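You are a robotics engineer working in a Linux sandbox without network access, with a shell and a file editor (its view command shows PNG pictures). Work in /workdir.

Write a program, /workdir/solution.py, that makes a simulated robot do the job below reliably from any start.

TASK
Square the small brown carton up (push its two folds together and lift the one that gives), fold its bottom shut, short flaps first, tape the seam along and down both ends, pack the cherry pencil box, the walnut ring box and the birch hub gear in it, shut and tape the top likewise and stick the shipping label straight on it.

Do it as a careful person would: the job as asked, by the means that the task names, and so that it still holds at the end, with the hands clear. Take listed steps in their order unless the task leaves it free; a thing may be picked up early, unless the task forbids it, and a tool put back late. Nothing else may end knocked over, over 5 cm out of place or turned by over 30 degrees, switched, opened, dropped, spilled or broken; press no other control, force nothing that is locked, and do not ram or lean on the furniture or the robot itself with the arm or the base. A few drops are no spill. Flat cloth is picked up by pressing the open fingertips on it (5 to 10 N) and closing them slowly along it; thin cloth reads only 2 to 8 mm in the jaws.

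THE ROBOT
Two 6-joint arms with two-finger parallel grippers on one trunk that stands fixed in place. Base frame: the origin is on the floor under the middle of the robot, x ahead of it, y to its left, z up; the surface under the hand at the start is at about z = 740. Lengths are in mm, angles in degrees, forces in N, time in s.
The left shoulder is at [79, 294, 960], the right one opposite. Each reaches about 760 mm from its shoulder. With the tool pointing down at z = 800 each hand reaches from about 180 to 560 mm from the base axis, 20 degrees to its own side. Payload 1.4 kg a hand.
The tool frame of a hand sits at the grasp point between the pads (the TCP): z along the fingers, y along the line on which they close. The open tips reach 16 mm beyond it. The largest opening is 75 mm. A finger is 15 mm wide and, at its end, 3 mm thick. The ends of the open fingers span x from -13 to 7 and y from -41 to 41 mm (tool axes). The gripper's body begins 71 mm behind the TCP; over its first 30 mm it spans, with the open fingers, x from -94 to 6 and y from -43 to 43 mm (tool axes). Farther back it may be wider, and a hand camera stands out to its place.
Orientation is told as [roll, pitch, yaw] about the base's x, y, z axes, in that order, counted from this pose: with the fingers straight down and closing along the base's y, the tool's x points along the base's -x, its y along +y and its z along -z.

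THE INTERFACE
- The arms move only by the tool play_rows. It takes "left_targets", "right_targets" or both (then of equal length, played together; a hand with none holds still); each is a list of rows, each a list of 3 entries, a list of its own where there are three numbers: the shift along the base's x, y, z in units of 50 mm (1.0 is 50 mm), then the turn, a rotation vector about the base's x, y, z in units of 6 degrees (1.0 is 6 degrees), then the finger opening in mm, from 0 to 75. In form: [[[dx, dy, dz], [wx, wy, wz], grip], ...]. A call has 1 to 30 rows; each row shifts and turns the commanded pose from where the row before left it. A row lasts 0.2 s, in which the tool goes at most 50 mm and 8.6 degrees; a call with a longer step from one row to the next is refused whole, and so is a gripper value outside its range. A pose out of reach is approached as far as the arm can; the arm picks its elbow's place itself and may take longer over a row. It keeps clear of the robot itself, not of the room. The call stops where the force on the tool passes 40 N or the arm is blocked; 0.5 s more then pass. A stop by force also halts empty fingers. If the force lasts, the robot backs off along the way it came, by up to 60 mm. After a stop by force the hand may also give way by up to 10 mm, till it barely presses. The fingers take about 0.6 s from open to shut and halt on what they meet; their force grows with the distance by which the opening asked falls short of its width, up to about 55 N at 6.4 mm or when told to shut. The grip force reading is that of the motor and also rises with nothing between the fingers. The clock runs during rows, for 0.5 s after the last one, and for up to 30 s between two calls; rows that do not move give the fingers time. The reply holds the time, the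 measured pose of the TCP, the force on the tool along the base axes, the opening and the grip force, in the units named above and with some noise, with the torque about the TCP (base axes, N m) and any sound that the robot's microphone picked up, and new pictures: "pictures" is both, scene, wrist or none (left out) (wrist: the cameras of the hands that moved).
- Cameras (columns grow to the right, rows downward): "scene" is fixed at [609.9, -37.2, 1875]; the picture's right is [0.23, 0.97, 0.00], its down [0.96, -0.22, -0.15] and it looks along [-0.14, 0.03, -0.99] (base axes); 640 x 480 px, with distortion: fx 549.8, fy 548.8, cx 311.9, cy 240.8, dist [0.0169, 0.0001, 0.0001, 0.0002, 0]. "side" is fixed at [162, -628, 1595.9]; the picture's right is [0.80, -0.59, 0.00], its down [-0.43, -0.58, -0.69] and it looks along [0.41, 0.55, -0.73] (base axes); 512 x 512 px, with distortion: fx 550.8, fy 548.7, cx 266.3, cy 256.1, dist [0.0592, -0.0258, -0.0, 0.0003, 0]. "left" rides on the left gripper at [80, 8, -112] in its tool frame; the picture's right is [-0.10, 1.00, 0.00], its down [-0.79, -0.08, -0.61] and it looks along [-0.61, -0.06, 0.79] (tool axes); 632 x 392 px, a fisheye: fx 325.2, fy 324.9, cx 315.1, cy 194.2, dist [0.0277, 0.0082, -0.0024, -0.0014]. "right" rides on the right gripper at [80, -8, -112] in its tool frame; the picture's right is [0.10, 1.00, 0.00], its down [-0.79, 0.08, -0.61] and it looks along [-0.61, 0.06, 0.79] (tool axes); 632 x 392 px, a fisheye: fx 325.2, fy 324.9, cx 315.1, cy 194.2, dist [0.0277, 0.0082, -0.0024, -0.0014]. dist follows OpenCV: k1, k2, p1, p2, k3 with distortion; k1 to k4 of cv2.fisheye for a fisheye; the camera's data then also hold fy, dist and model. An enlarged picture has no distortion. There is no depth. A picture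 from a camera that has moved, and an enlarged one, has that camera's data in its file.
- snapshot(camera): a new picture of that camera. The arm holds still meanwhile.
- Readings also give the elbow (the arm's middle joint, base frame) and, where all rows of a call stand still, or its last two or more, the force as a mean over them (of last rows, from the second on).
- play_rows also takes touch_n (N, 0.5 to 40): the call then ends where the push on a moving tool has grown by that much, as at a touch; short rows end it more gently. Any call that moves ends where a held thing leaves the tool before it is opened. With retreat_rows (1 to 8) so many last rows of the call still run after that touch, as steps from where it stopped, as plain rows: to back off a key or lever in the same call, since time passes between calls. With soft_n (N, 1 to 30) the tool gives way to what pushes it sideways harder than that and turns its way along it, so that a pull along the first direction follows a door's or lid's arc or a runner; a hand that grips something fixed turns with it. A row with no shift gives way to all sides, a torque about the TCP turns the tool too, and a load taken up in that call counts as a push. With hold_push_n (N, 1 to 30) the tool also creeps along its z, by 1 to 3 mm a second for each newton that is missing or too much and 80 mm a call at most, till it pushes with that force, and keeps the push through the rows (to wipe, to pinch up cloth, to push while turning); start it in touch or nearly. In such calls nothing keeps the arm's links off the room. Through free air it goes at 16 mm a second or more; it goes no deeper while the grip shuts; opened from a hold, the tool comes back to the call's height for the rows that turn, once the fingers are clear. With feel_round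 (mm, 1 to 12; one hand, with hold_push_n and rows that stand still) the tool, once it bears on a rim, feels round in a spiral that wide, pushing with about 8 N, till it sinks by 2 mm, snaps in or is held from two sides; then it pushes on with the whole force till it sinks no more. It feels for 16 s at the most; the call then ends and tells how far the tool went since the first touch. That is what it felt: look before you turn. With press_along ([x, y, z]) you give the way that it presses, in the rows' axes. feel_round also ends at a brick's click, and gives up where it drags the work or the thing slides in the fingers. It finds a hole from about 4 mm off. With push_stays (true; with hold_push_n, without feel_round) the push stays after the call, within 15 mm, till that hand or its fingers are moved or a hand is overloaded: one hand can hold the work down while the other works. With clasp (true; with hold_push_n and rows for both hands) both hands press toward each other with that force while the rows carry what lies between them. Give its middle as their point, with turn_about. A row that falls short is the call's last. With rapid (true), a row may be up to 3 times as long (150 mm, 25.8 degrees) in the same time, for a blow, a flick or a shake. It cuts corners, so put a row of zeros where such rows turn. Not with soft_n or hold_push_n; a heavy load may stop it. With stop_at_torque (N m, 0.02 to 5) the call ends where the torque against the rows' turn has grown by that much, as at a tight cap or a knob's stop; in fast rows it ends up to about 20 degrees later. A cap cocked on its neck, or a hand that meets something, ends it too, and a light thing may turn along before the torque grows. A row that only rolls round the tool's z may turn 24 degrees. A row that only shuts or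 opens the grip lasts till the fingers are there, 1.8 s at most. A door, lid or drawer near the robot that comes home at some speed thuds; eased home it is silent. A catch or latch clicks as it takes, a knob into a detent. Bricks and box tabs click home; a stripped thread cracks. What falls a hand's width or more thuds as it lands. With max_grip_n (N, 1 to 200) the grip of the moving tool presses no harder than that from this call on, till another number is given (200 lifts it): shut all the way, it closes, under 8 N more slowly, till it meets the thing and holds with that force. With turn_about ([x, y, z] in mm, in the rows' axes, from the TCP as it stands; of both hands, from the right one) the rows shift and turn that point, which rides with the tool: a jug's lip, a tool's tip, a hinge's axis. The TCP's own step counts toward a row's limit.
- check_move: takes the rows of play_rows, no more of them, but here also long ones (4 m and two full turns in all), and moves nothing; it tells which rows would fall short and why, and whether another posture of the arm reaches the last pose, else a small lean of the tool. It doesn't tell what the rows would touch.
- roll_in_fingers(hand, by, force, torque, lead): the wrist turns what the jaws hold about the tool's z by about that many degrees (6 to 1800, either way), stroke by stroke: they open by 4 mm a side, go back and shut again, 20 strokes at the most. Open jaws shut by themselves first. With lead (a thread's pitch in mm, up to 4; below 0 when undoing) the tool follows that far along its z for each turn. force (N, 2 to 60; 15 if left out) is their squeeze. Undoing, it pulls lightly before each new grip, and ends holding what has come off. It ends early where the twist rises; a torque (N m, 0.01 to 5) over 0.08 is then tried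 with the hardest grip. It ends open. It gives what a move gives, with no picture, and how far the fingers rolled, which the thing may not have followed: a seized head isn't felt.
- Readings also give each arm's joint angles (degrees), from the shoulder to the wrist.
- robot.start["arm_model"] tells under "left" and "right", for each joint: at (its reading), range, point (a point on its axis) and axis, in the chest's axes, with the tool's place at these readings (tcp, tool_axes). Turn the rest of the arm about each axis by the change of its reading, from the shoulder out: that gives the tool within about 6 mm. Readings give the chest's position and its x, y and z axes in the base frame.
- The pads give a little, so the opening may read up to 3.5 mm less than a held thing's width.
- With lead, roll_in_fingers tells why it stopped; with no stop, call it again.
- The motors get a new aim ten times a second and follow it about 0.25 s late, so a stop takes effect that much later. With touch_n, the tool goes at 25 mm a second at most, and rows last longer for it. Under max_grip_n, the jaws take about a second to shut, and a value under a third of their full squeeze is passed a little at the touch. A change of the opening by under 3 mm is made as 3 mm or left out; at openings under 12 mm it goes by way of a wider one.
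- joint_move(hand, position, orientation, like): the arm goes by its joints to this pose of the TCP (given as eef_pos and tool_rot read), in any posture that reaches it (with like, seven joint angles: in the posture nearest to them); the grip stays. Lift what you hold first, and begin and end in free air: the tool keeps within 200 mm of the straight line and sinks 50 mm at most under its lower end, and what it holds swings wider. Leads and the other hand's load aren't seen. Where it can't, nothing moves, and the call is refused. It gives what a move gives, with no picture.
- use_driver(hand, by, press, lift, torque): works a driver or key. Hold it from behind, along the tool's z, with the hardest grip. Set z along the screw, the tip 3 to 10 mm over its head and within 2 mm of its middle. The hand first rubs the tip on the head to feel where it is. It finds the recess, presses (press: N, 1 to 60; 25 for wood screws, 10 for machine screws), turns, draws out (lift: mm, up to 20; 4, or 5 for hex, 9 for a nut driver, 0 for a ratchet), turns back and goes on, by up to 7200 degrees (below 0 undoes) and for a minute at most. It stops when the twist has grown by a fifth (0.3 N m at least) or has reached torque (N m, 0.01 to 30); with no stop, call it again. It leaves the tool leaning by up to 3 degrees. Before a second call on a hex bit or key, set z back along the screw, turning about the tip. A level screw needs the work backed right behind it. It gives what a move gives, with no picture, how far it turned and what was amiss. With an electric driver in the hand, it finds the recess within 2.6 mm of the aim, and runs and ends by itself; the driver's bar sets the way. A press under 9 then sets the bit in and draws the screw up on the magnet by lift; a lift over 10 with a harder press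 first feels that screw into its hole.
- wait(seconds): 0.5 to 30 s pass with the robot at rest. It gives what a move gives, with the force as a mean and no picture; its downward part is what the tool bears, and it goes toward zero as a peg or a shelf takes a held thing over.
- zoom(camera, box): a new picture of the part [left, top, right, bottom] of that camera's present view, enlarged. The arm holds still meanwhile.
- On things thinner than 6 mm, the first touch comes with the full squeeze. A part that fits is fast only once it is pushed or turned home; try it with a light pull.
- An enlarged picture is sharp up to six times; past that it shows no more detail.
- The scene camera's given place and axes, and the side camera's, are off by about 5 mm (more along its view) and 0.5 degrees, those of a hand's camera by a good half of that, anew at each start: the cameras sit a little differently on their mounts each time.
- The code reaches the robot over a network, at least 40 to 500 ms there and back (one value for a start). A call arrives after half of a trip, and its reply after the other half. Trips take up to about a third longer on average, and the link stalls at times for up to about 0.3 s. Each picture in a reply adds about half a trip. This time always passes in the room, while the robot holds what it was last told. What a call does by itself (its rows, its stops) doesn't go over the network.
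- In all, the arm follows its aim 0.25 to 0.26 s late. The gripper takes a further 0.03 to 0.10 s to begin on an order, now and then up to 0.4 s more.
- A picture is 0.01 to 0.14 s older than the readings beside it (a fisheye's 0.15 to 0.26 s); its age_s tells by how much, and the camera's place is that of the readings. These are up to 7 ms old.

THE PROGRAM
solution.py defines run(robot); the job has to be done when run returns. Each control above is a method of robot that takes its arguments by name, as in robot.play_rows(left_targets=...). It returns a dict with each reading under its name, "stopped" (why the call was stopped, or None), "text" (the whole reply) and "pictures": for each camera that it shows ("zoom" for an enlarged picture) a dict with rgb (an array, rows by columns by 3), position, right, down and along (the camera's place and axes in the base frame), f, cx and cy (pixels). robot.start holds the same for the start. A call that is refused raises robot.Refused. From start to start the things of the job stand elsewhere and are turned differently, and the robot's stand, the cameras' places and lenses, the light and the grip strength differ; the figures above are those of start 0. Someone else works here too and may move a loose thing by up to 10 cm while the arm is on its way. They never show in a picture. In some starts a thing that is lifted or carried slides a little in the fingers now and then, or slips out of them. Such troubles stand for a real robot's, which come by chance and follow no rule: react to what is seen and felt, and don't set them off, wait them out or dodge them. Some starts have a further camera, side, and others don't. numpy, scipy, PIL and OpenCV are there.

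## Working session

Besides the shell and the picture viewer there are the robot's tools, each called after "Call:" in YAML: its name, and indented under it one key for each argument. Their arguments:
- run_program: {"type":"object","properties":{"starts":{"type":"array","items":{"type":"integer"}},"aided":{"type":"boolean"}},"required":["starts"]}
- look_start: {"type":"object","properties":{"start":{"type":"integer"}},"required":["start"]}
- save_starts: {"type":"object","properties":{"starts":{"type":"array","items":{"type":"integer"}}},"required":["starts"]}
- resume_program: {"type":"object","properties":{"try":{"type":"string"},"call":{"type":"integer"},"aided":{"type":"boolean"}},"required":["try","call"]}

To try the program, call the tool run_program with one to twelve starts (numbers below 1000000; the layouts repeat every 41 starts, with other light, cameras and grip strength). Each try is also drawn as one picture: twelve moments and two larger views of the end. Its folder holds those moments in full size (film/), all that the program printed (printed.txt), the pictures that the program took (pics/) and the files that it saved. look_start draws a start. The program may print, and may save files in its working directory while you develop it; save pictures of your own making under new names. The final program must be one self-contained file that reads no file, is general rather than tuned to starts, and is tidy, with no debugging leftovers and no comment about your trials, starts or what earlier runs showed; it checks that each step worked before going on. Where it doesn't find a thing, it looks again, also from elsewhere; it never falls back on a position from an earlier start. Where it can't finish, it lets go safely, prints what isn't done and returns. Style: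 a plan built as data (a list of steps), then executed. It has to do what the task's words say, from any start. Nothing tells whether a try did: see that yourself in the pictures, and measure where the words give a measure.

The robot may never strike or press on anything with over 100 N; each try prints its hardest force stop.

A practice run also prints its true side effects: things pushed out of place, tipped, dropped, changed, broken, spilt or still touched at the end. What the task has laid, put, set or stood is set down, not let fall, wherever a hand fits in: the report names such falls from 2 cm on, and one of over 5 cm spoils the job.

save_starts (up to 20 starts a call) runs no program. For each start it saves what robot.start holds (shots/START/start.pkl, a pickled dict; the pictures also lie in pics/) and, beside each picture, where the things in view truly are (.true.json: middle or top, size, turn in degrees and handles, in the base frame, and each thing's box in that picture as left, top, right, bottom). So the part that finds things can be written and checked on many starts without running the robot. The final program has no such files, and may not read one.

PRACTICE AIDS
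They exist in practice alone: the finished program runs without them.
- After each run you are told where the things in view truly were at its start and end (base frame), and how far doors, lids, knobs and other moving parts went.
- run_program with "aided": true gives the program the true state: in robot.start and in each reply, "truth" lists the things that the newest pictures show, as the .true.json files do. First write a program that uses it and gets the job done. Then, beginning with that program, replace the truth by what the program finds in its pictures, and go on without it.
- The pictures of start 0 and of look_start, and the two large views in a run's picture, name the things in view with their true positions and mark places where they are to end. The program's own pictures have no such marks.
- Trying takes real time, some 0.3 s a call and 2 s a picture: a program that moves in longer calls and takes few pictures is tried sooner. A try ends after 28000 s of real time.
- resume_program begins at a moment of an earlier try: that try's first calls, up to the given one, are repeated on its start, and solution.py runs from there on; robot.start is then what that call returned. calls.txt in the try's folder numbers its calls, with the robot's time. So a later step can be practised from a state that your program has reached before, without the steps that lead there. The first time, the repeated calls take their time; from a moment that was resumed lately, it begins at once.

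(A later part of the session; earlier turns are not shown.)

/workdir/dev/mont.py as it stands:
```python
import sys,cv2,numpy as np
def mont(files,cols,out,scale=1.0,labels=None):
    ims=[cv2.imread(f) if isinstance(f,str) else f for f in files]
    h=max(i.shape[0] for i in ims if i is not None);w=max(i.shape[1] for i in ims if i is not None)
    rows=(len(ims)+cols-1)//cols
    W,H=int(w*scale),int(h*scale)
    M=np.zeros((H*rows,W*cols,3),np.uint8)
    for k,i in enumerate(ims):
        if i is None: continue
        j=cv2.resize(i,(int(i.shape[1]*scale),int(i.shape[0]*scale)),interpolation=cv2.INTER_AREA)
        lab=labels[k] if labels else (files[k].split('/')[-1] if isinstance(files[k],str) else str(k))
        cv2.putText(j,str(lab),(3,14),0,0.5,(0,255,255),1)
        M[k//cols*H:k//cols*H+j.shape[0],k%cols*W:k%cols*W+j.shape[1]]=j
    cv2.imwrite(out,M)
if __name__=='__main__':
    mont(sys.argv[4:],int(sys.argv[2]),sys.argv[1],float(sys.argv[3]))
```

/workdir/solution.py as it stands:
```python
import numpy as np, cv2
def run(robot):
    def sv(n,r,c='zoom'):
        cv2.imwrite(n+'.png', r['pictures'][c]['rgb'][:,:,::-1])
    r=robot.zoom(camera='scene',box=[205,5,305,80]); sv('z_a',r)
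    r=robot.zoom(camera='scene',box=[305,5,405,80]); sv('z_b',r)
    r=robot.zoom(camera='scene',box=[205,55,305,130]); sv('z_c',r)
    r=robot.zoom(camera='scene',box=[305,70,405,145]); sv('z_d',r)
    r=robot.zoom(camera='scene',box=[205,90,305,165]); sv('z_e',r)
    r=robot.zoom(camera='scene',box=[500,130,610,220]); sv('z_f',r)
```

View /workdir/dev/t.png

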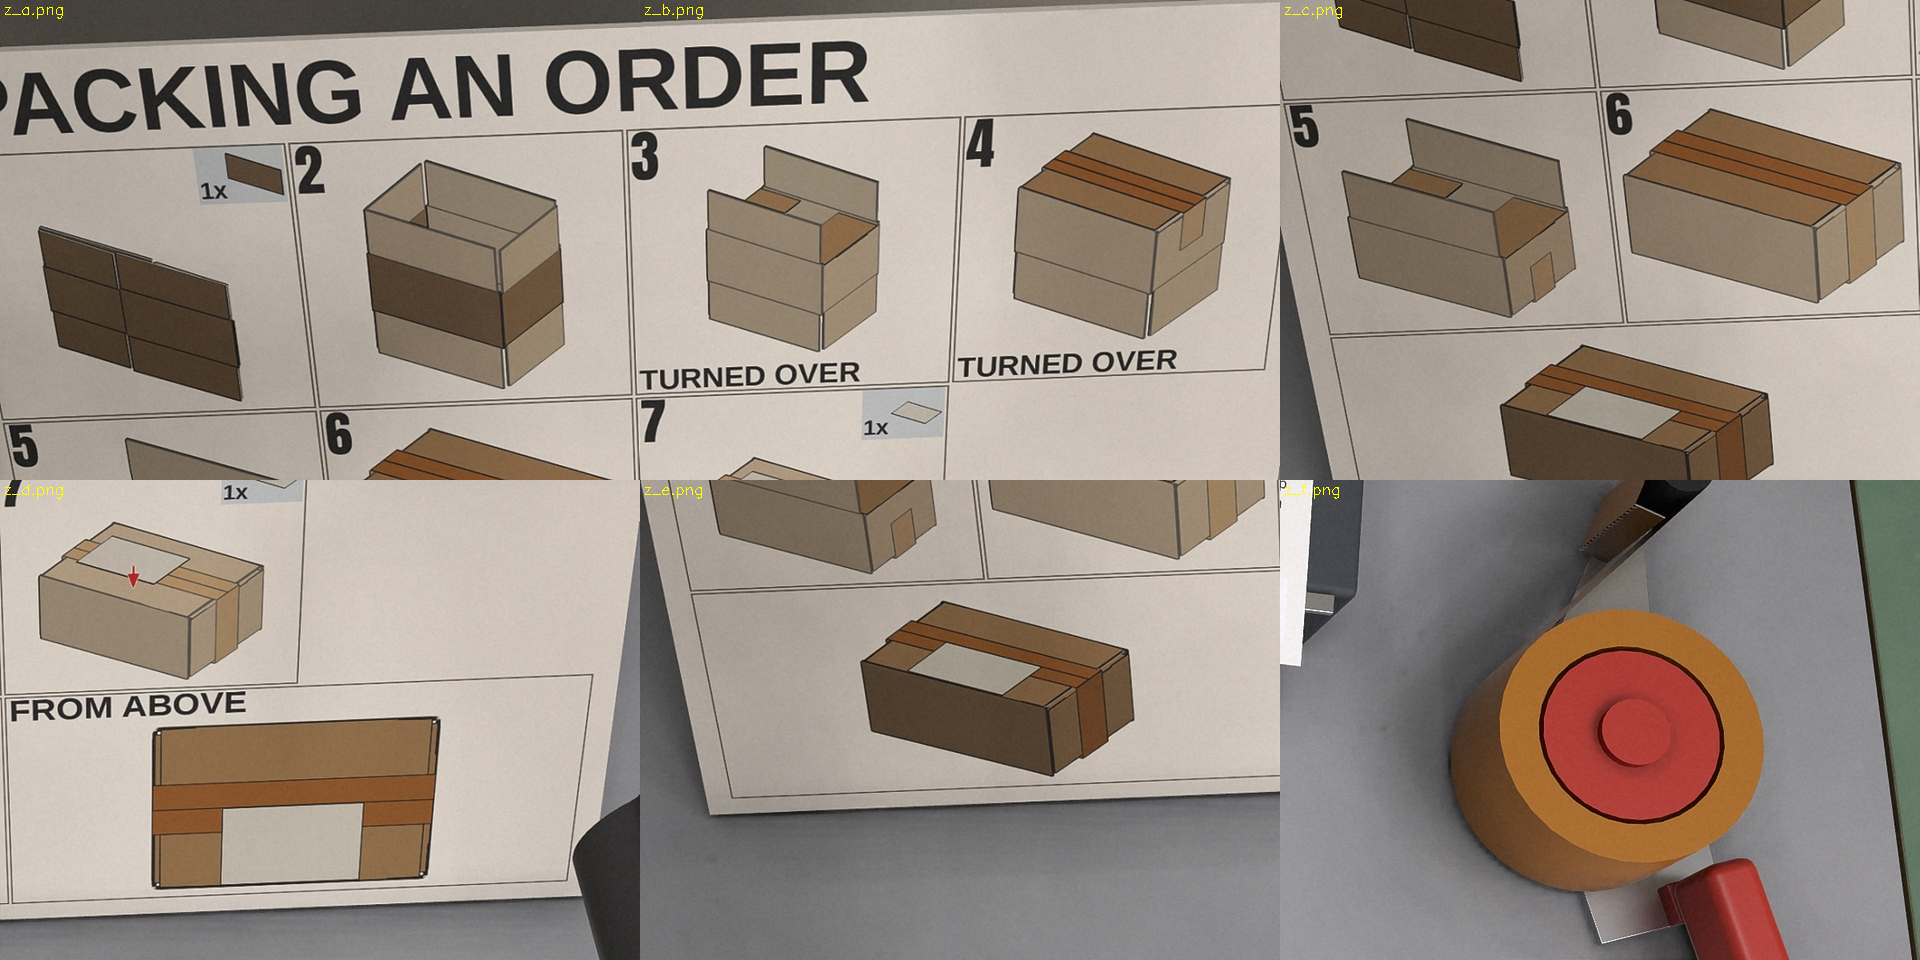

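View /workdir/runs/004_start38/film.png

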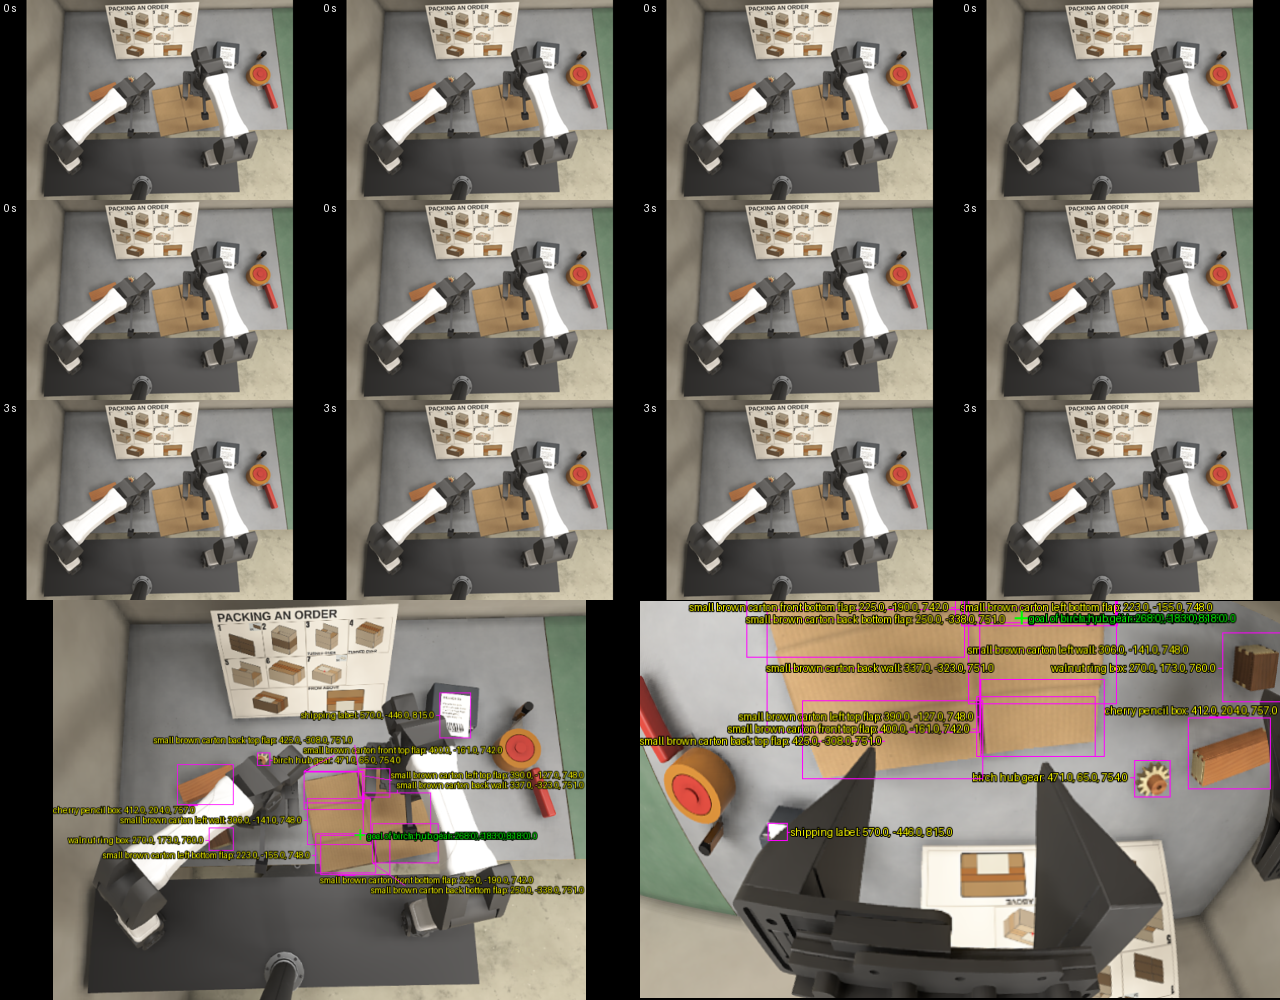

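```bash
cd /workdir; cat > dev/lib0.py <<'E'
import numpy as np, cv2, time, json, pickle
from scipy.spatial.transform import Rotation as Rot
np.set_printoptions(precision=1, suppress=True, linewidth=200)
R0 = np.diag([-1.0, 1.0, -1.0])
def A(*x): return np.array(x, float)
def rpy(r, p, y): return Rot.from_euler('xyz', [r, p, y], degrees=True).as_matrix() @ R0
def to_rpy(R): return Rot.from_matrix(R @ R0).as_euler('xyz', degrees=True)
def rv(v): return Rot.from_rotvec(np.radians(v)).as_matrix()
def to_rv(R): return np.degrees(Rot.from_matrix(R).as_rotvec())
def Rz(a): return rv([0, 0, a])
def unit(v): v = np.asarray(v, float); return v / np.linalg.norm(v)
def zx(z, x):
    z = unit(z); x = np.asarray(x, float); x = unit(x - z * (x @ z)); return np.c_[x, np.cross(z, x), z]
def zy(z, y):
    z = unit(z); y = np.asarray(y, float); y = unit(y - z * (y @ z)); return np.c_[np.cross(y, z), y, z]
class Bot:
    def __init__(s, robot, state=None):
        s.r = robot; s.last = robot.start; s.rd = dict(robot.start); s.n = 0
        s.cmd = {h: s.pose(h) for h in ('left', 'right')}
        s.grip = {h: min(75, s.rd[h + '_width']) for h in ('left', 'right')}
        if state: s.cmd, s.grip = state
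    def pose(s, h): return np.array(s.rd[h + '_eef_pos'], float), rpy(*s.rd[h + '_tool_rot'])
    def took(s, r):
        s.last = r; s.n += 1
        for k, v in r.items():
            if k not in ('pictures', 'truth'): s.rd[k] = v
        return r
    def show(s, tag='', hands=('left', 'right')):
        t = f"[{s.n}] {tag} t={s.rd.get('clock')} stop={s.last.get('stopped')}"
        for h in hands:
            p, R = s.pose(h); c, C = s.cmd[h]
            t += f"\n    {h[0]} p={p} e={p-c} er={to_rv(R@C.T)} F={s.rd[h+'_contact_force']} w={s.rd[h+'_width']} g={s.rd[h+'_grip_force']} q={np.array(s.rd[h+'_joint angles'])[[0,1,3,4,5,6]]}"
        print(t)
    def play(s, paths, pictures='none', **kw):
        """paths: hand -> list of (p, R, grip)"""
        n = max(len(v) for v in paths.values())
        for a in range(0, n, 30):
            args = {}
            new = {}
            for h, path in paths.items():
                path = list(path) + [path[-1]] * (n - len(path))
                p, R = s.cmd[h]; rows = []
                for q, Q, g in path[a:a + 30]:
                    rows.append([list(map(float, (q - p) / 50)), list(map(float, to_rv(Q @ R.T) / 6)), float(g)])
                    p, R = q, Q
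                args[h + '_targets'] = rows; new[h] = (p, R, g)
            r = s.took(s.r.play_rows(pictures=pictures if a + 30 >= n else 'none', **args, **kw))
            for h, (p, R, g) in new.items():
                s.cmd[h] = (p, R); s.grip[h] = g
            if r['stopped']:
                print('STOPPED', r['stopped'])
                for h in paths: s.cmd[h] = s.pose(h)
                return r
        return r
    def line(s, h, p=None, R=None, g=None, n=None, v=30, w=7, start=None):
        p0, Q0 = start or s.cmd[h]
        p = p0 if p is None else np.asarray(p, float); R = Q0 if R is None else R
        g = s.grip[h] if g is None else g
        d = to_rv(R @ Q0.T)
        n = n or max(1, int(np.ceil(max(np.linalg.norm(p - p0) / v, np.linalg.norm(d) / w))))
        return [(p0 + (p - p0) * t, rv(d * t) @ Q0, g) for t in np.arange(1, n + 1) / n]
    def go(s, h, p=None, R=None, g=None, n=None, v=30, w=7, **kw):
        return s.play({h: s.line(h, p, R, g, n, v, w)}, **kw)
    def go2(s, l, r, v=30, w=7, **kw):
        n = max(len(s.line('left', *l, v=v, w=w)), len(s.line('right', *r, v=v, w=w)))
        return s.play({'left': s.line('left', *l, n=n), 'right': s.line('right', *r, n=n)}, **kw)
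    def snap(s, cam, name=None):
        r = s.took(s.r.snapshot(camera=cam)); p = r['pictures'][cam]
        if name: s.save(name, p, r)
        return p
    def zoom(s, cam, box, name=None):
        r = s.took(s.r.zoom(camera=cam, box=[int(b) for b in box])); p = r['pictures']['zoom']
        if name: s.save(name, p, r)
        return p
    def save(s, name, p, r):
        cv2.imwrite(f'v{s.n:03d}_{name}.png', p['rgb'][:, :, ::-1])
        pickle.dump(dict(cam={k: v for k, v in p.items() if k != 'rgb'}, truth=r.get('truth'), rd={k:v for k,v in s.rd.items() if k!='text'}), open(f'v{s.n:03d}_{name}.pkl', 'wb'))
    def look(s, cam, P, size, name):
        c = s.cams[cam]; u = project(c, np.asarray(P, float)[None])[0]
        h, w = c['rgb'].shape[:2]
        k = size / 2 * c['f'] / np.linalg.norm(P - c['position']); kx = k * w / h
        return s.zoom(cam, [max(0, u[0] - kx), max(0, u[1] - k), min(w, u[0] + kx), min(h, u[1] + k)], name)
    def truth(s):
        t = s.last.get('truth') or []
        if isinstance(t, dict): t = t['things']
        return {x['name'].replace('small brown carton ', ''): x for x in t}
    def carton(s):
        T = s.truth(); o = ''
        if 'small brown carton' in T:
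            x = T['small brown carton']; o += f"C {x['centre']} yaw {x['yaw']} tilt {x['tilt']} "
        o += ' '.join(f"{''.join(w[0] for w in k.split())}={x['now']:.0f}" for k, x in sorted(T.items(), key=lambda kv: kv[0].split()[1:]+kv[0].split()[:1]) if 'now' in x)
        print('   ', o)
def project(c, P):
    d = P - c['position']; x, y, z = d @ c['right'], d @ c['down'], d @ c['along']
    if c.get('model') == 'fisheye':
        r = np.hypot(x, y) + 1e-9; t = np.arctan2(r, z); k = c['dist']
        s = t * (1 + k[0] * t**2 + k[1] * t**4 + k[2] * t**6 + k[3] * t**8) / r; a, b = x * s, y * s
    else:
        a, b = x / z, y / z
        if 'dist' in c:
            k1, k2, p1, p2, k3 = c['dist']; r2 = a * a + b * b; s = 1 + k1 * r2 + k2 * r2**2 + k3 * r2**3
            a, b = a * s + 2 * p1 * a * b + p2 * (r2 + 2 * a * a), b * s + p1 * (r2 + 2 * b * b) + 2 * p2 * a * b
    return np.stack([c['cx'] + c['f'] * a, c['cy'] + c.get('fy', c['f']) * b], -1)
E
cat > dev/mk.sh <<'E'
#!/bin/bash
# usage: mk.sh lib... exp
cd /workdir; cat "$@" > solution.py; python3 -m py_compile solution.py
E
chmod +x dev/mk.sh
cat > dev/e.py <<'E'
def run(robot):
    b = Bot(robot); b.cams = robot.start['pictures']; b.show('start')
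    for i in range(2):
        b.go2((None,), (None,)); b.show('zero')
    print(b.last['text'])
    b.go('left', A(340,250,900), rpy(0,0,0)); b.show('move')
    b.go('left', n=3); b.show('still', ['left'])
    b.go('left', A(340,250,1000)); b.show('up', ['left'])
    b.go('left', A(340,250,900)); b.show('down', ['left'])
    b.go('left', A(500,250,900)); b.show('fwd', ['left'])
    b.go('left', A(340,250,900)); b.show('back', ['left'])
    b.go('left', A(340,150,900)); b.show('r', ['left'])
    b.go('left', A(340,250,900)); b.show('l', ['left'])
    b.go('left', A(450,200,950), rpy(-80,0,0)); b.show('side', ['left'])
    b.look('scene', A(450,250,950), 300, 'hand'); b.look('side', A(450,250,950), 300, 'hand')
    b.go('left', A(450,100,950), rpy(0,-80,0), g=0); b.show('fw', ['left'])
    b.look('scene', A(400,100,950), 300, 'hand'); b.look('side', A(400,100,950), 300, 'hand')
    b.snap('left','closed')
    b.go('right', A(350,-520,900), rpy(0,0,0)); b.show('gun', ['right'])
    b.snap('right','gun'); print(b.truth().get('red tape gun'))
    b.go('right', A(480,-520,880), rpy(0,20,0)); b.show('gun', ['right'])
    b.snap('right','gun'); print(b.truth().get('red tape gun'))
    b.go('right', A(480,-520,880), rpy(0,10,-80)); b.show('gun', ['right'])
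    b.snap('right','gun'); print(b.truth().get('red tape gun'))
    b.zoom('right',[200,50,500,250],'gun')
E
dev/mk.sh dev/lib0.py dev/e.py
```

```text
(no output)
```

Call:
run_program:
  starts: [0]
  aided: true

```text
start 0: the program ran to its end; ended at 34 s after 24 calls; force stops 0; side effects: none; picture: runs/005_start0/film.png
truly, at the start (base frame, mm): small brown carton middle [480.0, 52.0, 742.0], turned -83.0 degrees; cherry pencil box middle [389.0, 367.0, 757.0], turned -107.0 degrees; small brown carton inside top [436.0, 47.0, 818.0], turned -83.0 degrees; walnut ring box middle [274.0, 105.0, 760.0], turned -179.0 degrees; birch hub gear middle [512.0, 337.0, 754.0], turned 19.0 degrees; shipping label middle [649.0, -378.0, 815.0], turned -116.0 degrees; small brown carton left bottom flap middle [391.0, 77.0, 748.0], turned to 0.0 degrees (shut 90.0, open 0.0); small brown carton back bottom flap middle [411.0, -107.0, 751.0], turned to 0.0 degrees (shut 90.0, open 0.0); small brown carton front bottom flap middle [392.0, 41.0, 742.0], turned to 0.0 degrees (shut 90.0, open 0.0); small brown carton right bottom flap middle [419.0, -142.0, 744.0], turned to -0.0 degrees (shut 90.0, open 0.0); small brown carton left wall middle [476.0, 87.0, 748.0], turned to 2.0 degrees (shut 90.0, open 0.0); small brown carton back wall middle [499.0, -96.0, 751.0], turned to 178.0 degrees (shut 90.0, open 0.0); small brown carton left top flap middle [560.0, 98.0, 748.0], turned to 0.0 degrees (shut 90.0, open 0.0); small brown carton right wall middle [503.0, -131.0, 744.0], turned to 2.0 degrees (shut 90.0, open 0.0); small brown carton front top flap middle [568.0, 64.0, 742.0], turned to 0.0 degrees (shut 90.0, open 0.0); small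 brown carton back top flap middle [587.0, -85.0, 751.0], turned to 0.0 degrees (shut 90.0, open 0.0)
truly, at the end (base frame, mm): cherry pencil box middle [389.0, 367.0, 757.0], turned -107.0 degrees; small brown carton inside top [436.0, 47.0, 818.0], turned -83.0 degrees; walnut ring box middle [274.0, 105.0, 760.0], turned -179.0 degrees; birch hub gear middle [512.0, 337.0, 754.0], turned 19.0 degrees; shipping label middle [649.0, -378.0, 815.0], turned -116.0 degrees; red tape gun middle [405.0, -470.0, 769.0], turned -4.0 degrees; small brown carton left wall middle [476.0, 87.0, 748.0], turned to 2.0 degrees (shut 90.0, open 0.0); small brown carton left bottom flap middle [391.0, 77.0, 748.0], turned to 0.0 degrees (shut 90.0, open 0.0); small brown carton left top flap middle [560.0, 98.0, 748.0], turned to 0.0 degrees (shut 90.0, open 0.0); small brown carton front bottom flap middle [392.0, 41.0, 742.0], turned to 0.0 degrees (shut 90.0, open 0.0); small brown carton front top flap middle [568.0, 64.0, 742.0], turned to 0.0 degrees (shut 90.0, open 0.0); small brown carton back wall middle [499.0, -96.0, 751.0], turned to 178.0 degrees (shut 90.0, open 0.0); small brown carton back bottom flap middle [411.0, -107.0, 751.0], turned to 0.0 degrees (shut 90.0, open 0.0); small brown carton back top flap middle [587.0, -85.0, 751.0], turned to 0.0 degrees (shut 90.0, open 0.0); small brown carton right wall middle [503.0, -131.0, 744.0], turned to 2.0 degrees (shut 90.0, open 0.0); label feeder middle [673.0, -390.0, 777.0], turned -116.0 degrees
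truly, parts that move: small brown carton left bottom flap turns from 90 (shut) to 0 (open) degrees: 0 at the start, 0 to 0 on the way, 0 at the end; small brown carton back bottom flap turns from 90 (shut) to 0 (open) degrees: 0 at the start, 0 to 0 on the way, 0 at the end; small brown carton front bottom flap turns from 90 (shut) to 0 (open) degrees: 0 at the start, 0 to 0 on the way, 0 at the end; small brown carton right bottom flap turns from 90 (shut) to 0 (open) degrees: -0 at the start, -0 to -0 on the way, -0 at the end; small brown carton left wall turns from 90 (shut) to 0 (open) degrees: 2 at the start, 2 to 2 on the way, 2 at the end; small brown carton back wall turns from 90 (shut) to 0 (open) degrees: 178 at the start, 178 to 178 on the way, 178 at the end; small brown carton left top flap turns from 90 (shut) to 0 (open) degrees: 0 at the start, 0 to 0 on the way, 0 at the end; small brown carton right wall turns from 90 (shut) to 0 (open) degrees: 2 at the start, 2 to 2 on the way, 2 at the end
=None
    l p=[338.7 246.6 906.9] e=[-1.3 -3.4  6.9] er=[ 0.  -0.3  0.4] F=[0.9, -0.9, 1.5] w=75.1 g=0.1 q=[  9.4  13.8 105.8  60.1  90.1   9.8]
[5] up t=6.5 stop=None
    l p=[346.1 247.9 988.1] e=[  6.1  -2.1 -11.9] er=[ 0.1 -0.2  0.3] F=[0.4, -0.1, -2.7] w=75.1 g=0.1 q=[ 9.  13.5 87.6 78.7 90.1  9.3]
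[6] down t=8.0 stop=None
    l p=[337.  251.5 908.4] e=[-3.   1.5  8.4] er=[0.1 0.2 0.3] F=[-0.6, -1.0, 1.0] w=75.1 g=0.1 q=[  8.6  13.7 105.7  60.8  90.1   8.9]
[7] fwd t=10.0 stop=None
    l p=[515.  245.3 904.7] e=[15.  -4.7  4.7] er=[-0.4 -5.1  0.4] F=[-7.6, 1.0, -2.7] w=75.1 g=0.0 q=[ 6.3 52.6 44.8 77.5 90.2  6.7]
[8] back t=11.9 stop=None
    l p=[336.6 256.3 900.7] e=[-3.4  6.3  0.7] er=[ 0.4  2.2 -0.5] F=[4.5, -0.5, 0.2] w=75.1 g=0.1 q=[  7.9  15.8 105.2  61.2  90.1   7.4]
[9] r t=13.4 stop=None
    l p=[336.  151.8 901.9] e=[-4.   1.8  1.9] er=[-0.6 -0.6 -1.4] F=[-4.5, 1.9, -0.3] w=75.1 g=0.1 q=[ 24.9  19.1 100.   60.1  89.7  23.4]
[10] l t=15.0 stop=None
    l p=[339.7 248.6 895.6] e=[-0.3 -1.4 -4.4] er=[0.4 1.8 1.4] F=[4.5, 0.2, 0.7] w=75.1 g=0.1 q=[  8.9  16.6 105.3  59.9  90.1  10.3]
[11] side t=18.1 stop=None
    l p=[453.  201.1 940.4] e=[ 3.   1.1 -9.6] er=[ 6.1 -5.8  0.3] F=[-6.1, -4.6, -0.9] w=75.1 g=0.2 q=[ -8.   49.5  70.7  80.7  17.2 -27.9]
[14] fw t=23.1 stop=None
    l p=[445.5  97.8 949.5] e=[-4.5 -2.2 -0.5] er=[-0.2 -0.   2.6] F=[-0.1, 0.4, 2.5] w=0.0 g=40.4 q=[ 42.3   9.4 140.3 -45.6 134.1  10. ]
[18] gun t=28.3 stop=None
    r p=[ 347.2 -520.2  899. ] e=[-2.8 -0.2 -1. ] er=[-1.5 -0.5 -1.1] F=[-5.0, 3.1, -1.6] w=75.1 g=0.1 q=[-33.3  28.6  87.1  63.1  91.  -32.3]
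{'name': 'red tape gun', 'centre': [405.0, -470.0, 769.0], 'size': [307.0, 125.0, 58.0], 'yaw': -4.0, 'tilt': 0, 'foot_top_z': [740.0, 798.0], 'handles': [[311.0, -481.0, 769.0]]}
[20] gun t=29.9 stop=None
    r p=[ 420.3 -521.4  889.5] e=[-59.7  -1.4   9.5] er=[  0.3 -12.4   0.7] F=[-6.9, 3.5, -1.5] w=75.1 g=0.1 q=[-27.5  55.1  46.2  85.4  93.4 -28.1]
{'name': 'red tape gun', 'centre': [405.0, -470.0, 769.0], 'size': [307.0, 125.0, 58.0], 'yaw': -4.0, 'tilt': 0, 'foot_top_z': [740.0, 798.0], 'handles': [[311.0, -481.0, 769.0]]}
[22] gun t=33.4 stop=None
    r p=[ 410.3 -516.5  879.8] e=[-69.7   3.5  -0.2] er=[-9.   0.7  2.8] F=[5.9, -4.6, 0.4] w=75.1 g=0.1 q=[-35.4  44.3  66.4  72.   91.   42. ]
{'name': 'red tape gun', 'centre': [405.0, -470.0, 769.0], 'size': [307.0, 125.0, 58.0], 'yaw': -4.0, 'tilt': 0, 'foot_top_z': [740.0, 798.0], 'handles': [[311.0, -481.0, 769.0]]}
```

```bash
cd /workdir; cat > dev/last.sh <<'E'
#!/bin/bash
# print the newest run's output and build a montage of its saved pictures
cd /workdir; d=$(ls -d runs/* | sort | tail -1); echo $d; cut -c1-260 $d/printed.txt | tail -${3:-80}
ls $d/v*.png >/dev/null 2>&1 && python3 dev/mont.py dev/t.png ${1:-3} ${2:-1.0} $d/v*.png
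E
chmod +x dev/last.sh; dev/last.sh
```

```text
runs/005_start0
[0] start t=0.0 stop=None
    l p=[340.6 203.2 955. ] e=[0. 0. 0.] er=[0. 0. 0.] F=[0.7, 0.3, 0.9] w=75.1 g=0.0 q=[16.6 13.8 94.6 70.6 89.9 16. ]
    r p=[271.  -45.3 953. ] e=[0. 0. 0.] er=[0. 0. 0.] F=[-0.4, 0.3, -0.5] w=75.1 g=0.0 q=[45.5 19.2 88.  72.3 91.  44.5]
[1] zero t=1.4 stop=None
    l p=[340.7 203.4 955. ] e=[0.1 0.2 0. ] er=[0. 0. 0.] F=[-0.4, 0.0, 0.4] w=75.1 g=0.0 q=[16.6 13.8 94.6 70.6 89.9 16. ]
    r p=[271.  -45.2 953. ] e=[0.  0.1 0. ] er=[-0.  -0.   0.1] F=[-0.7, 0.5, -0.2] w=75.1 g=0.1 q=[45.5 19.2 88.  72.3 91.  44.5]
[2] zero t=2.3 stop=None
    l p=[340.7 203.4 955. ] e=[0.1 0.2 0. ] er=[0. 0. 0.] F=[0.1, 0.1, 0.6] w=75.1 g=0.1 q=[16.6 13.8 94.6 70.6 89.9 16. ]
    r p=[271.  -45.2 953. ] e=[0.  0.1 0. ] er=[-0.  -0.   0.1] F=[-0.2, 0.3, -0.3] w=75.1 g=0.1 q=[45.5 19.2 88.  72.3 91.  44.5]
clock: 2.3
left_eef_pos: [340.7, 203.4, 955.0]
left_tool_rot: [-0.4, -0.9, -0.6]
left_contact_force: [0.1, 0.1, 0.6]
left_mean force: [-0.12, -0.13, 0.22]
left_moment: [0.0, 0.01, 0.02]
left_width: 75.1
left_grip_force: 0.1
left_joint angles: [16.6, 13.8, 0.0, 94.6, 70.6, 89.9, 16.0]
left_elbow: [140.1, 276.1, 1216.0]
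right_eef_pos: [271.0, -45.2, 953.0]
right_tool_rot: [-0.4, -1.1, 1.0]
right_contact_force: [-0.2, 0.3, -0.3]
right_mean force: [-0.17, 0.2, -0.1]
right_moment: [-0.01, 0.03, -0.02]
right_width: 75.1
right_grip_force: 0.1
right_joint angles: [45.5, 19.2, 0.0, 88.0, 72.3, 91.0, 44.5]
right_elbow: [135.0, -223.9, 1209.1]
left joints allow a turn about the tool's z of: [140.0, -100.0]
right joints allow a turn about the tool's z of: [70.0, -170.0]
chest position: [-0.2, -0.2, 960.0]
chest axes: [[1.0, 0.0, 0.0], [0.0, 1.0, 0.0], [0.0, 0.0, 1.0]]
[3] move t=3.6 stop=None
    l p=[335.8 246.9 907.7] e=[-4.2 -3.1  7.7] er=[0.1 0.4 0.6] F=[0.5, 0.3, 1.6] w=75.1 g=0.1 q=[  9.4  13.8 105.8  60.8  90.1  10. ]
    r p=[271.  -45.2 953. ] e=[0.  0.1 0. ] er=[-0.  -0.   0.1] F=[-0.3, -0.4, -0.3] w=75.1 g=0.0 q=[45.5 19.2 88.  72.3 91.  44.5]
[4] still t=5.0 stop=None
    l p=[338.7 246.6 906.9] e=[-1.3 -3.4  6.9] er=[ 0.  -0.3  0.4] F=[0.9, -0.9, 1.5] w=75.1 g=0.1 q=[  9.4  13.8 105.8  60.1  90.1   9.8]
[5] up t=6.5 stop=None
    l p=[346.1 247.9 988.1] e=[  6.1  -2.1 -11.9] er=[ 0.1 -0.2  0.3] F=[0.4, -0.1, -2.7] w=75.1 g=0.1 q=[ 9.  13.5 87.6 78.7 90.1  9.3]
[6] down t=8.0 stop=None
    l p=[337.  251.5 908.4] e=[-3.   1.5  8.4] er=[0.1 0.2 0.3] F=[-0.6, -1.0, 1.0] w=75.1 g=0.1 q=[  8.6  13.7 105.7  60.8  90.1   8.9]
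[7] fwd t=10.0 stop=None
    l p=[515.  245.3 904.7] e=[15.  -4.7  4.7] er=[-0.4 -5.1  0.4] F=[-7.6, 1.0, -2.7] w=75.1 g=0.0 q=[ 6.3 52.6 44.8 77.5 90.2  6.7]
[8] back t=11.9 stop=None
    l p=[336.6 256.3 900.7] e=[-3.4  6.3  0.7] er=[ 0.4  2.2 -0.5] F=[4.5, -0.5, 0.2] w=75.1 g=0.1 q=[  7.9  15.8 105.2  61.2  90.1   7.4]
[9] r t=13.4 stop=None
    l p=[336.  151.8 901.9] e=[-4.   1.8  1.9] er=[-0.6 -0.6 -1.4] F=[-4.5, 1.9, -0.3] w=75.1 g=0.1 q=[ 24.9  19.1 100.   60.1  89.7  23.4]
[10] l t=15.0 stop=None
    l p=[339.7 248.6 895.6] e=[-0.3 -1.4 -4.4] er=[0.4 1.8 1.4] F=[4.5, 0.2, 0.7] w=75.1 g=0.1 q=[  8.9  16.6 105.3  59.9  90.1  10.3]
[11] side t=18.1 stop=None
    l p=[453.  201.1 940.4] e=[ 3.   1.1 -9.6] er=[ 6.1 -5.8  0.3] F=[-6.1, -4.6, -0.9] w=75.1 g=0.2 q=[ -8.   49.5  70.7  80.7  17.2 -27.9]
[14] fw t=23.1 stop=None
    l p=[445.5  97.8 949.5] e=[-4.5 -2.2 -0.5] er=[-0.2 -0.   2.6] F=[-0.1, 0.4, 2.5] w=0.0 g=40.4 q=[ 42.3   9.4 140.3 -45.6 134.1  10. ]
[18] gun t=28.3 stop=None
    r p=[ 347.2 -520.2  899. ] e=[-2.8 -0.2 -1. ] er=[-1.5 -0.5 -1.1] F=[-5.0, 3.1, -1.6] w=75.1 g=0.1 q=[-33.3  28.6  87.1  63.1  91.  -32.3]
{'name': 'red tape gun', 'centre': [405.0, -470.0, 769.0], 'size': [307.0, 125.0, 58.0], 'yaw': -4.0, 'tilt': 0, 'foot_top_z': [740.0, 798.0], 'handles': [[311.0, -481.0, 769.0]]}
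[20] gun t=29.9 stop=None
    r p=[ 420.3 -521.4  889.5] e=[-59.7  -1.4   9.5] er=[  0.3 -12.4   0.7] F=[-6.9, 3.5, -1.5] w=75.1 g=0.1 q=[-27.5  55.1  46.2  85.4  93.4 -28.1]
{'name': 'red tape gun', 'centre': [405.0, -470.0, 769.0], 'size': [307.0, 125.0, 58.0], 'yaw': -4.0, 'tilt': 0, 'foot_top_z': [740.0, 798.0], 'handles': [[311.0, -481.0, 769.0]]}
[22] gun t=33.4 stop=None
    r p=[ 410.3 -516.5  879.8] e=[-69.7   3.5  -0.2] er=[-9.   0.7  2.8] F=[5.9, -4.6, 0.4] w=75.1 g=0.1 q=[-35.4  44.3  66.4  72.   91.   42. ]
{'name': 'red tape gun', 'centre': [405.0, -470.0, 769.0], 'size': [307.0, 125.0, 58.0], 'yaw': -4.0, 'tilt': 0, 'foot_top_z': [740.0, 798.0], 'handles': [[311.0, -481.0, 769.0]]}
```

View /workdir/dev/t.png

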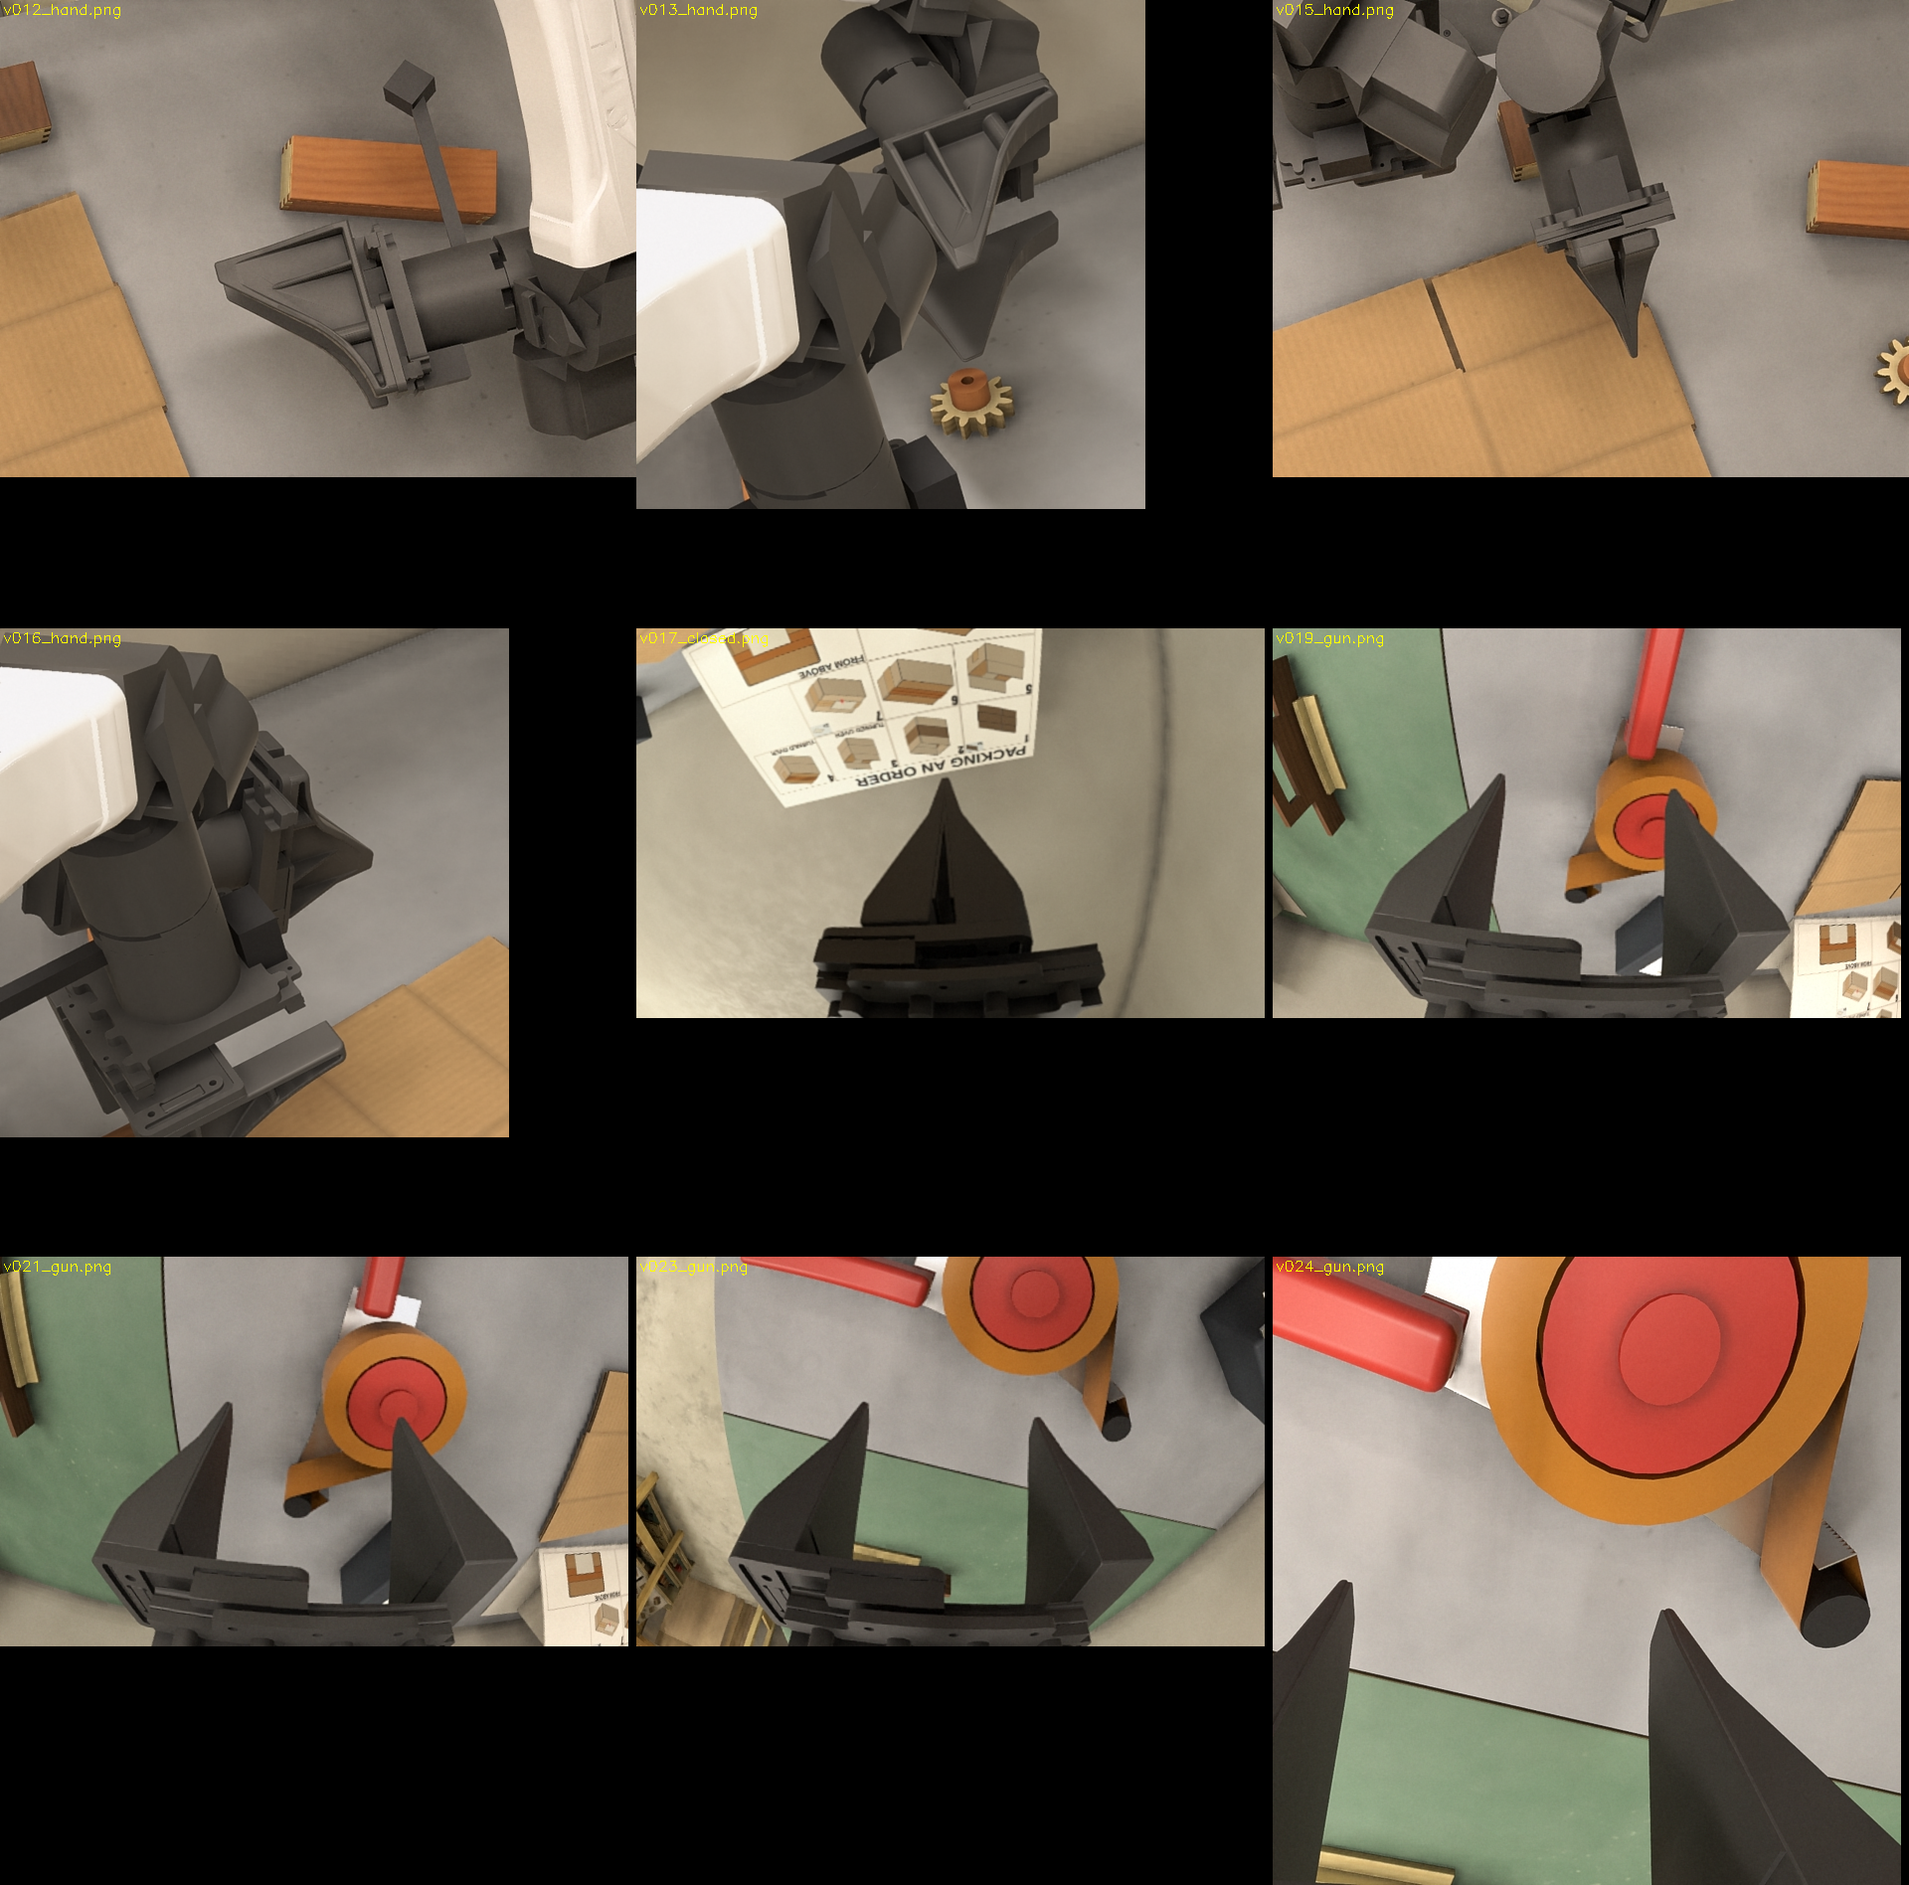

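```bash
cd /workdir
cat > dev/kin.py <<'E'
class Kin:
    """Six-joint chain from robot.start['arm_model'], in the base frame."""
    def __init__(s, m, chest):
        i = [0, 1, 3, 4, 5, 6]
        s.at = np.array(m['at'])[i]; s.lim = np.array(m['range'])[i]
        s.pt = np.array(m['point'])[i] + chest; ax = np.array(m['axis'])[i]; s.ax = ax / np.linalg.norm(ax, axis=1)[:, None]
        s.p = np.array(m['tcp']) + chest; U, _, V = np.linalg.svd(np.array(m['tool_axes']).T); s.R = U @ V
        s.K = [np.cross(np.eye(3), a) for a in s.ax]; s.K2 = [k @ k for k in s.K]
    def chain(s, q):
        d = np.radians(np.asarray(q) - s.at); R = np.eye(3); t = np.zeros(3); P = np.empty((6, 3)); X = np.empty((6, 3))
        for j in range(6):
            P[j] = R @ s.pt[j] + t; X[j] = R @ s.ax[j]
            R = R @ (np.eye(3) + np.sin(d[j]) * s.K[j] + (1 - np.cos(d[j])) * s.K2[j]); t = P[j] - R @ s.pt[j]
        return R @ s.p + t, R @ s.R, P, X
    def fk(s, q): return s.chain(q)[:2]
    def jac(s, q):
        p, R, P, X = s.chain(q); return np.r_[np.cross(X, p - P).T, X.T]
    def ik(s, p, R, q, it=40, margin=0):
        q = np.array(q, float)
        for _ in range(it):
            c, C, P, X = s.chain(q); M = R @ C.T
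            w = A(M[2, 1] - M[1, 2], M[0, 2] - M[2, 0], M[1, 0] - M[0, 1]) / 2; sn = np.linalg.norm(w)
            if sn > 1e-9: w = w / sn * np.arctan2(sn, (np.trace(M) - 1) / 2)
            e = np.r_[p - c, 200 * w]
            if e @ e < 1e-3: break
            J = np.r_[np.cross(X, c - P).T, 200 * X.T]
            d = np.degrees(np.linalg.solve(J.T @ J + 30 * np.eye(6), J.T @ e))
            d *= min(1, 20 / (np.abs(d).max() + 1e-9))
            q2 = np.clip(q + d, s.lim[:, 0] + margin, s.lim[:, 1] - margin)
            if np.abs(q2 - q).max() < 1e-3: break
            q = q2
        return q, np.linalg.norm(e)
E
cat > dev/e.py <<'E'
def run(robot):
    b = Bot(robot); K = {h: Kin(robot.start['arm_model'][h], np.array(robot.start['chest position'])) for h in ('left','right')}
    rng = np.random.default_rng(0); log = []
    q = {h: K[h].at.copy() for h in K}
    home = {'left': A(0,25,85,55,90,0), 'right': A(0,25,85,55,90,0)}
    for k in range(50):
        paths = {}; n = [3,6,10][k % 3]
        for h in K:
            q1 = home[h] + rng.uniform(-1, 1, 6) * A(10,8,10,12,20,20) + A(0,-3,-12,0,0,0) if k%2==0 else np.clip(q[h] + rng.uniform(-1, 1, 6) * 3, -80,170)
            if k == 0: n = 12
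            if k%2==0: n=max(n,8)
            paths[h] = [(*K[h].fk(q[h] + (q1 - q[h]) * t), 75) for t in np.arange(1, n + 1) / n]
            q[h] = q1
        b.play(paths)
        row = {h: (q[h].copy(), np.array(b.rd[h + '_joint angles'])[[0,1,3,4,5,6]], b.pose(h), b.rd[h+'_contact_force'], b.rd[h+'_moment']) for h in K}
        if k % 5 == 0:
            b.took(robot.wait(seconds=1.5))
            print('creep', np.array(b.rd['left_joint angles'])[[0,1,3,4,5,6]] - row['left'][1])
        log.append(row)
    pickle.dump((log, robot.start['arm_model']), open('log.pkl', 'wb'))
E
dev/mk.sh dev/lib0.py dev/kin.py dev/e.py
```

```text
(no output)
```

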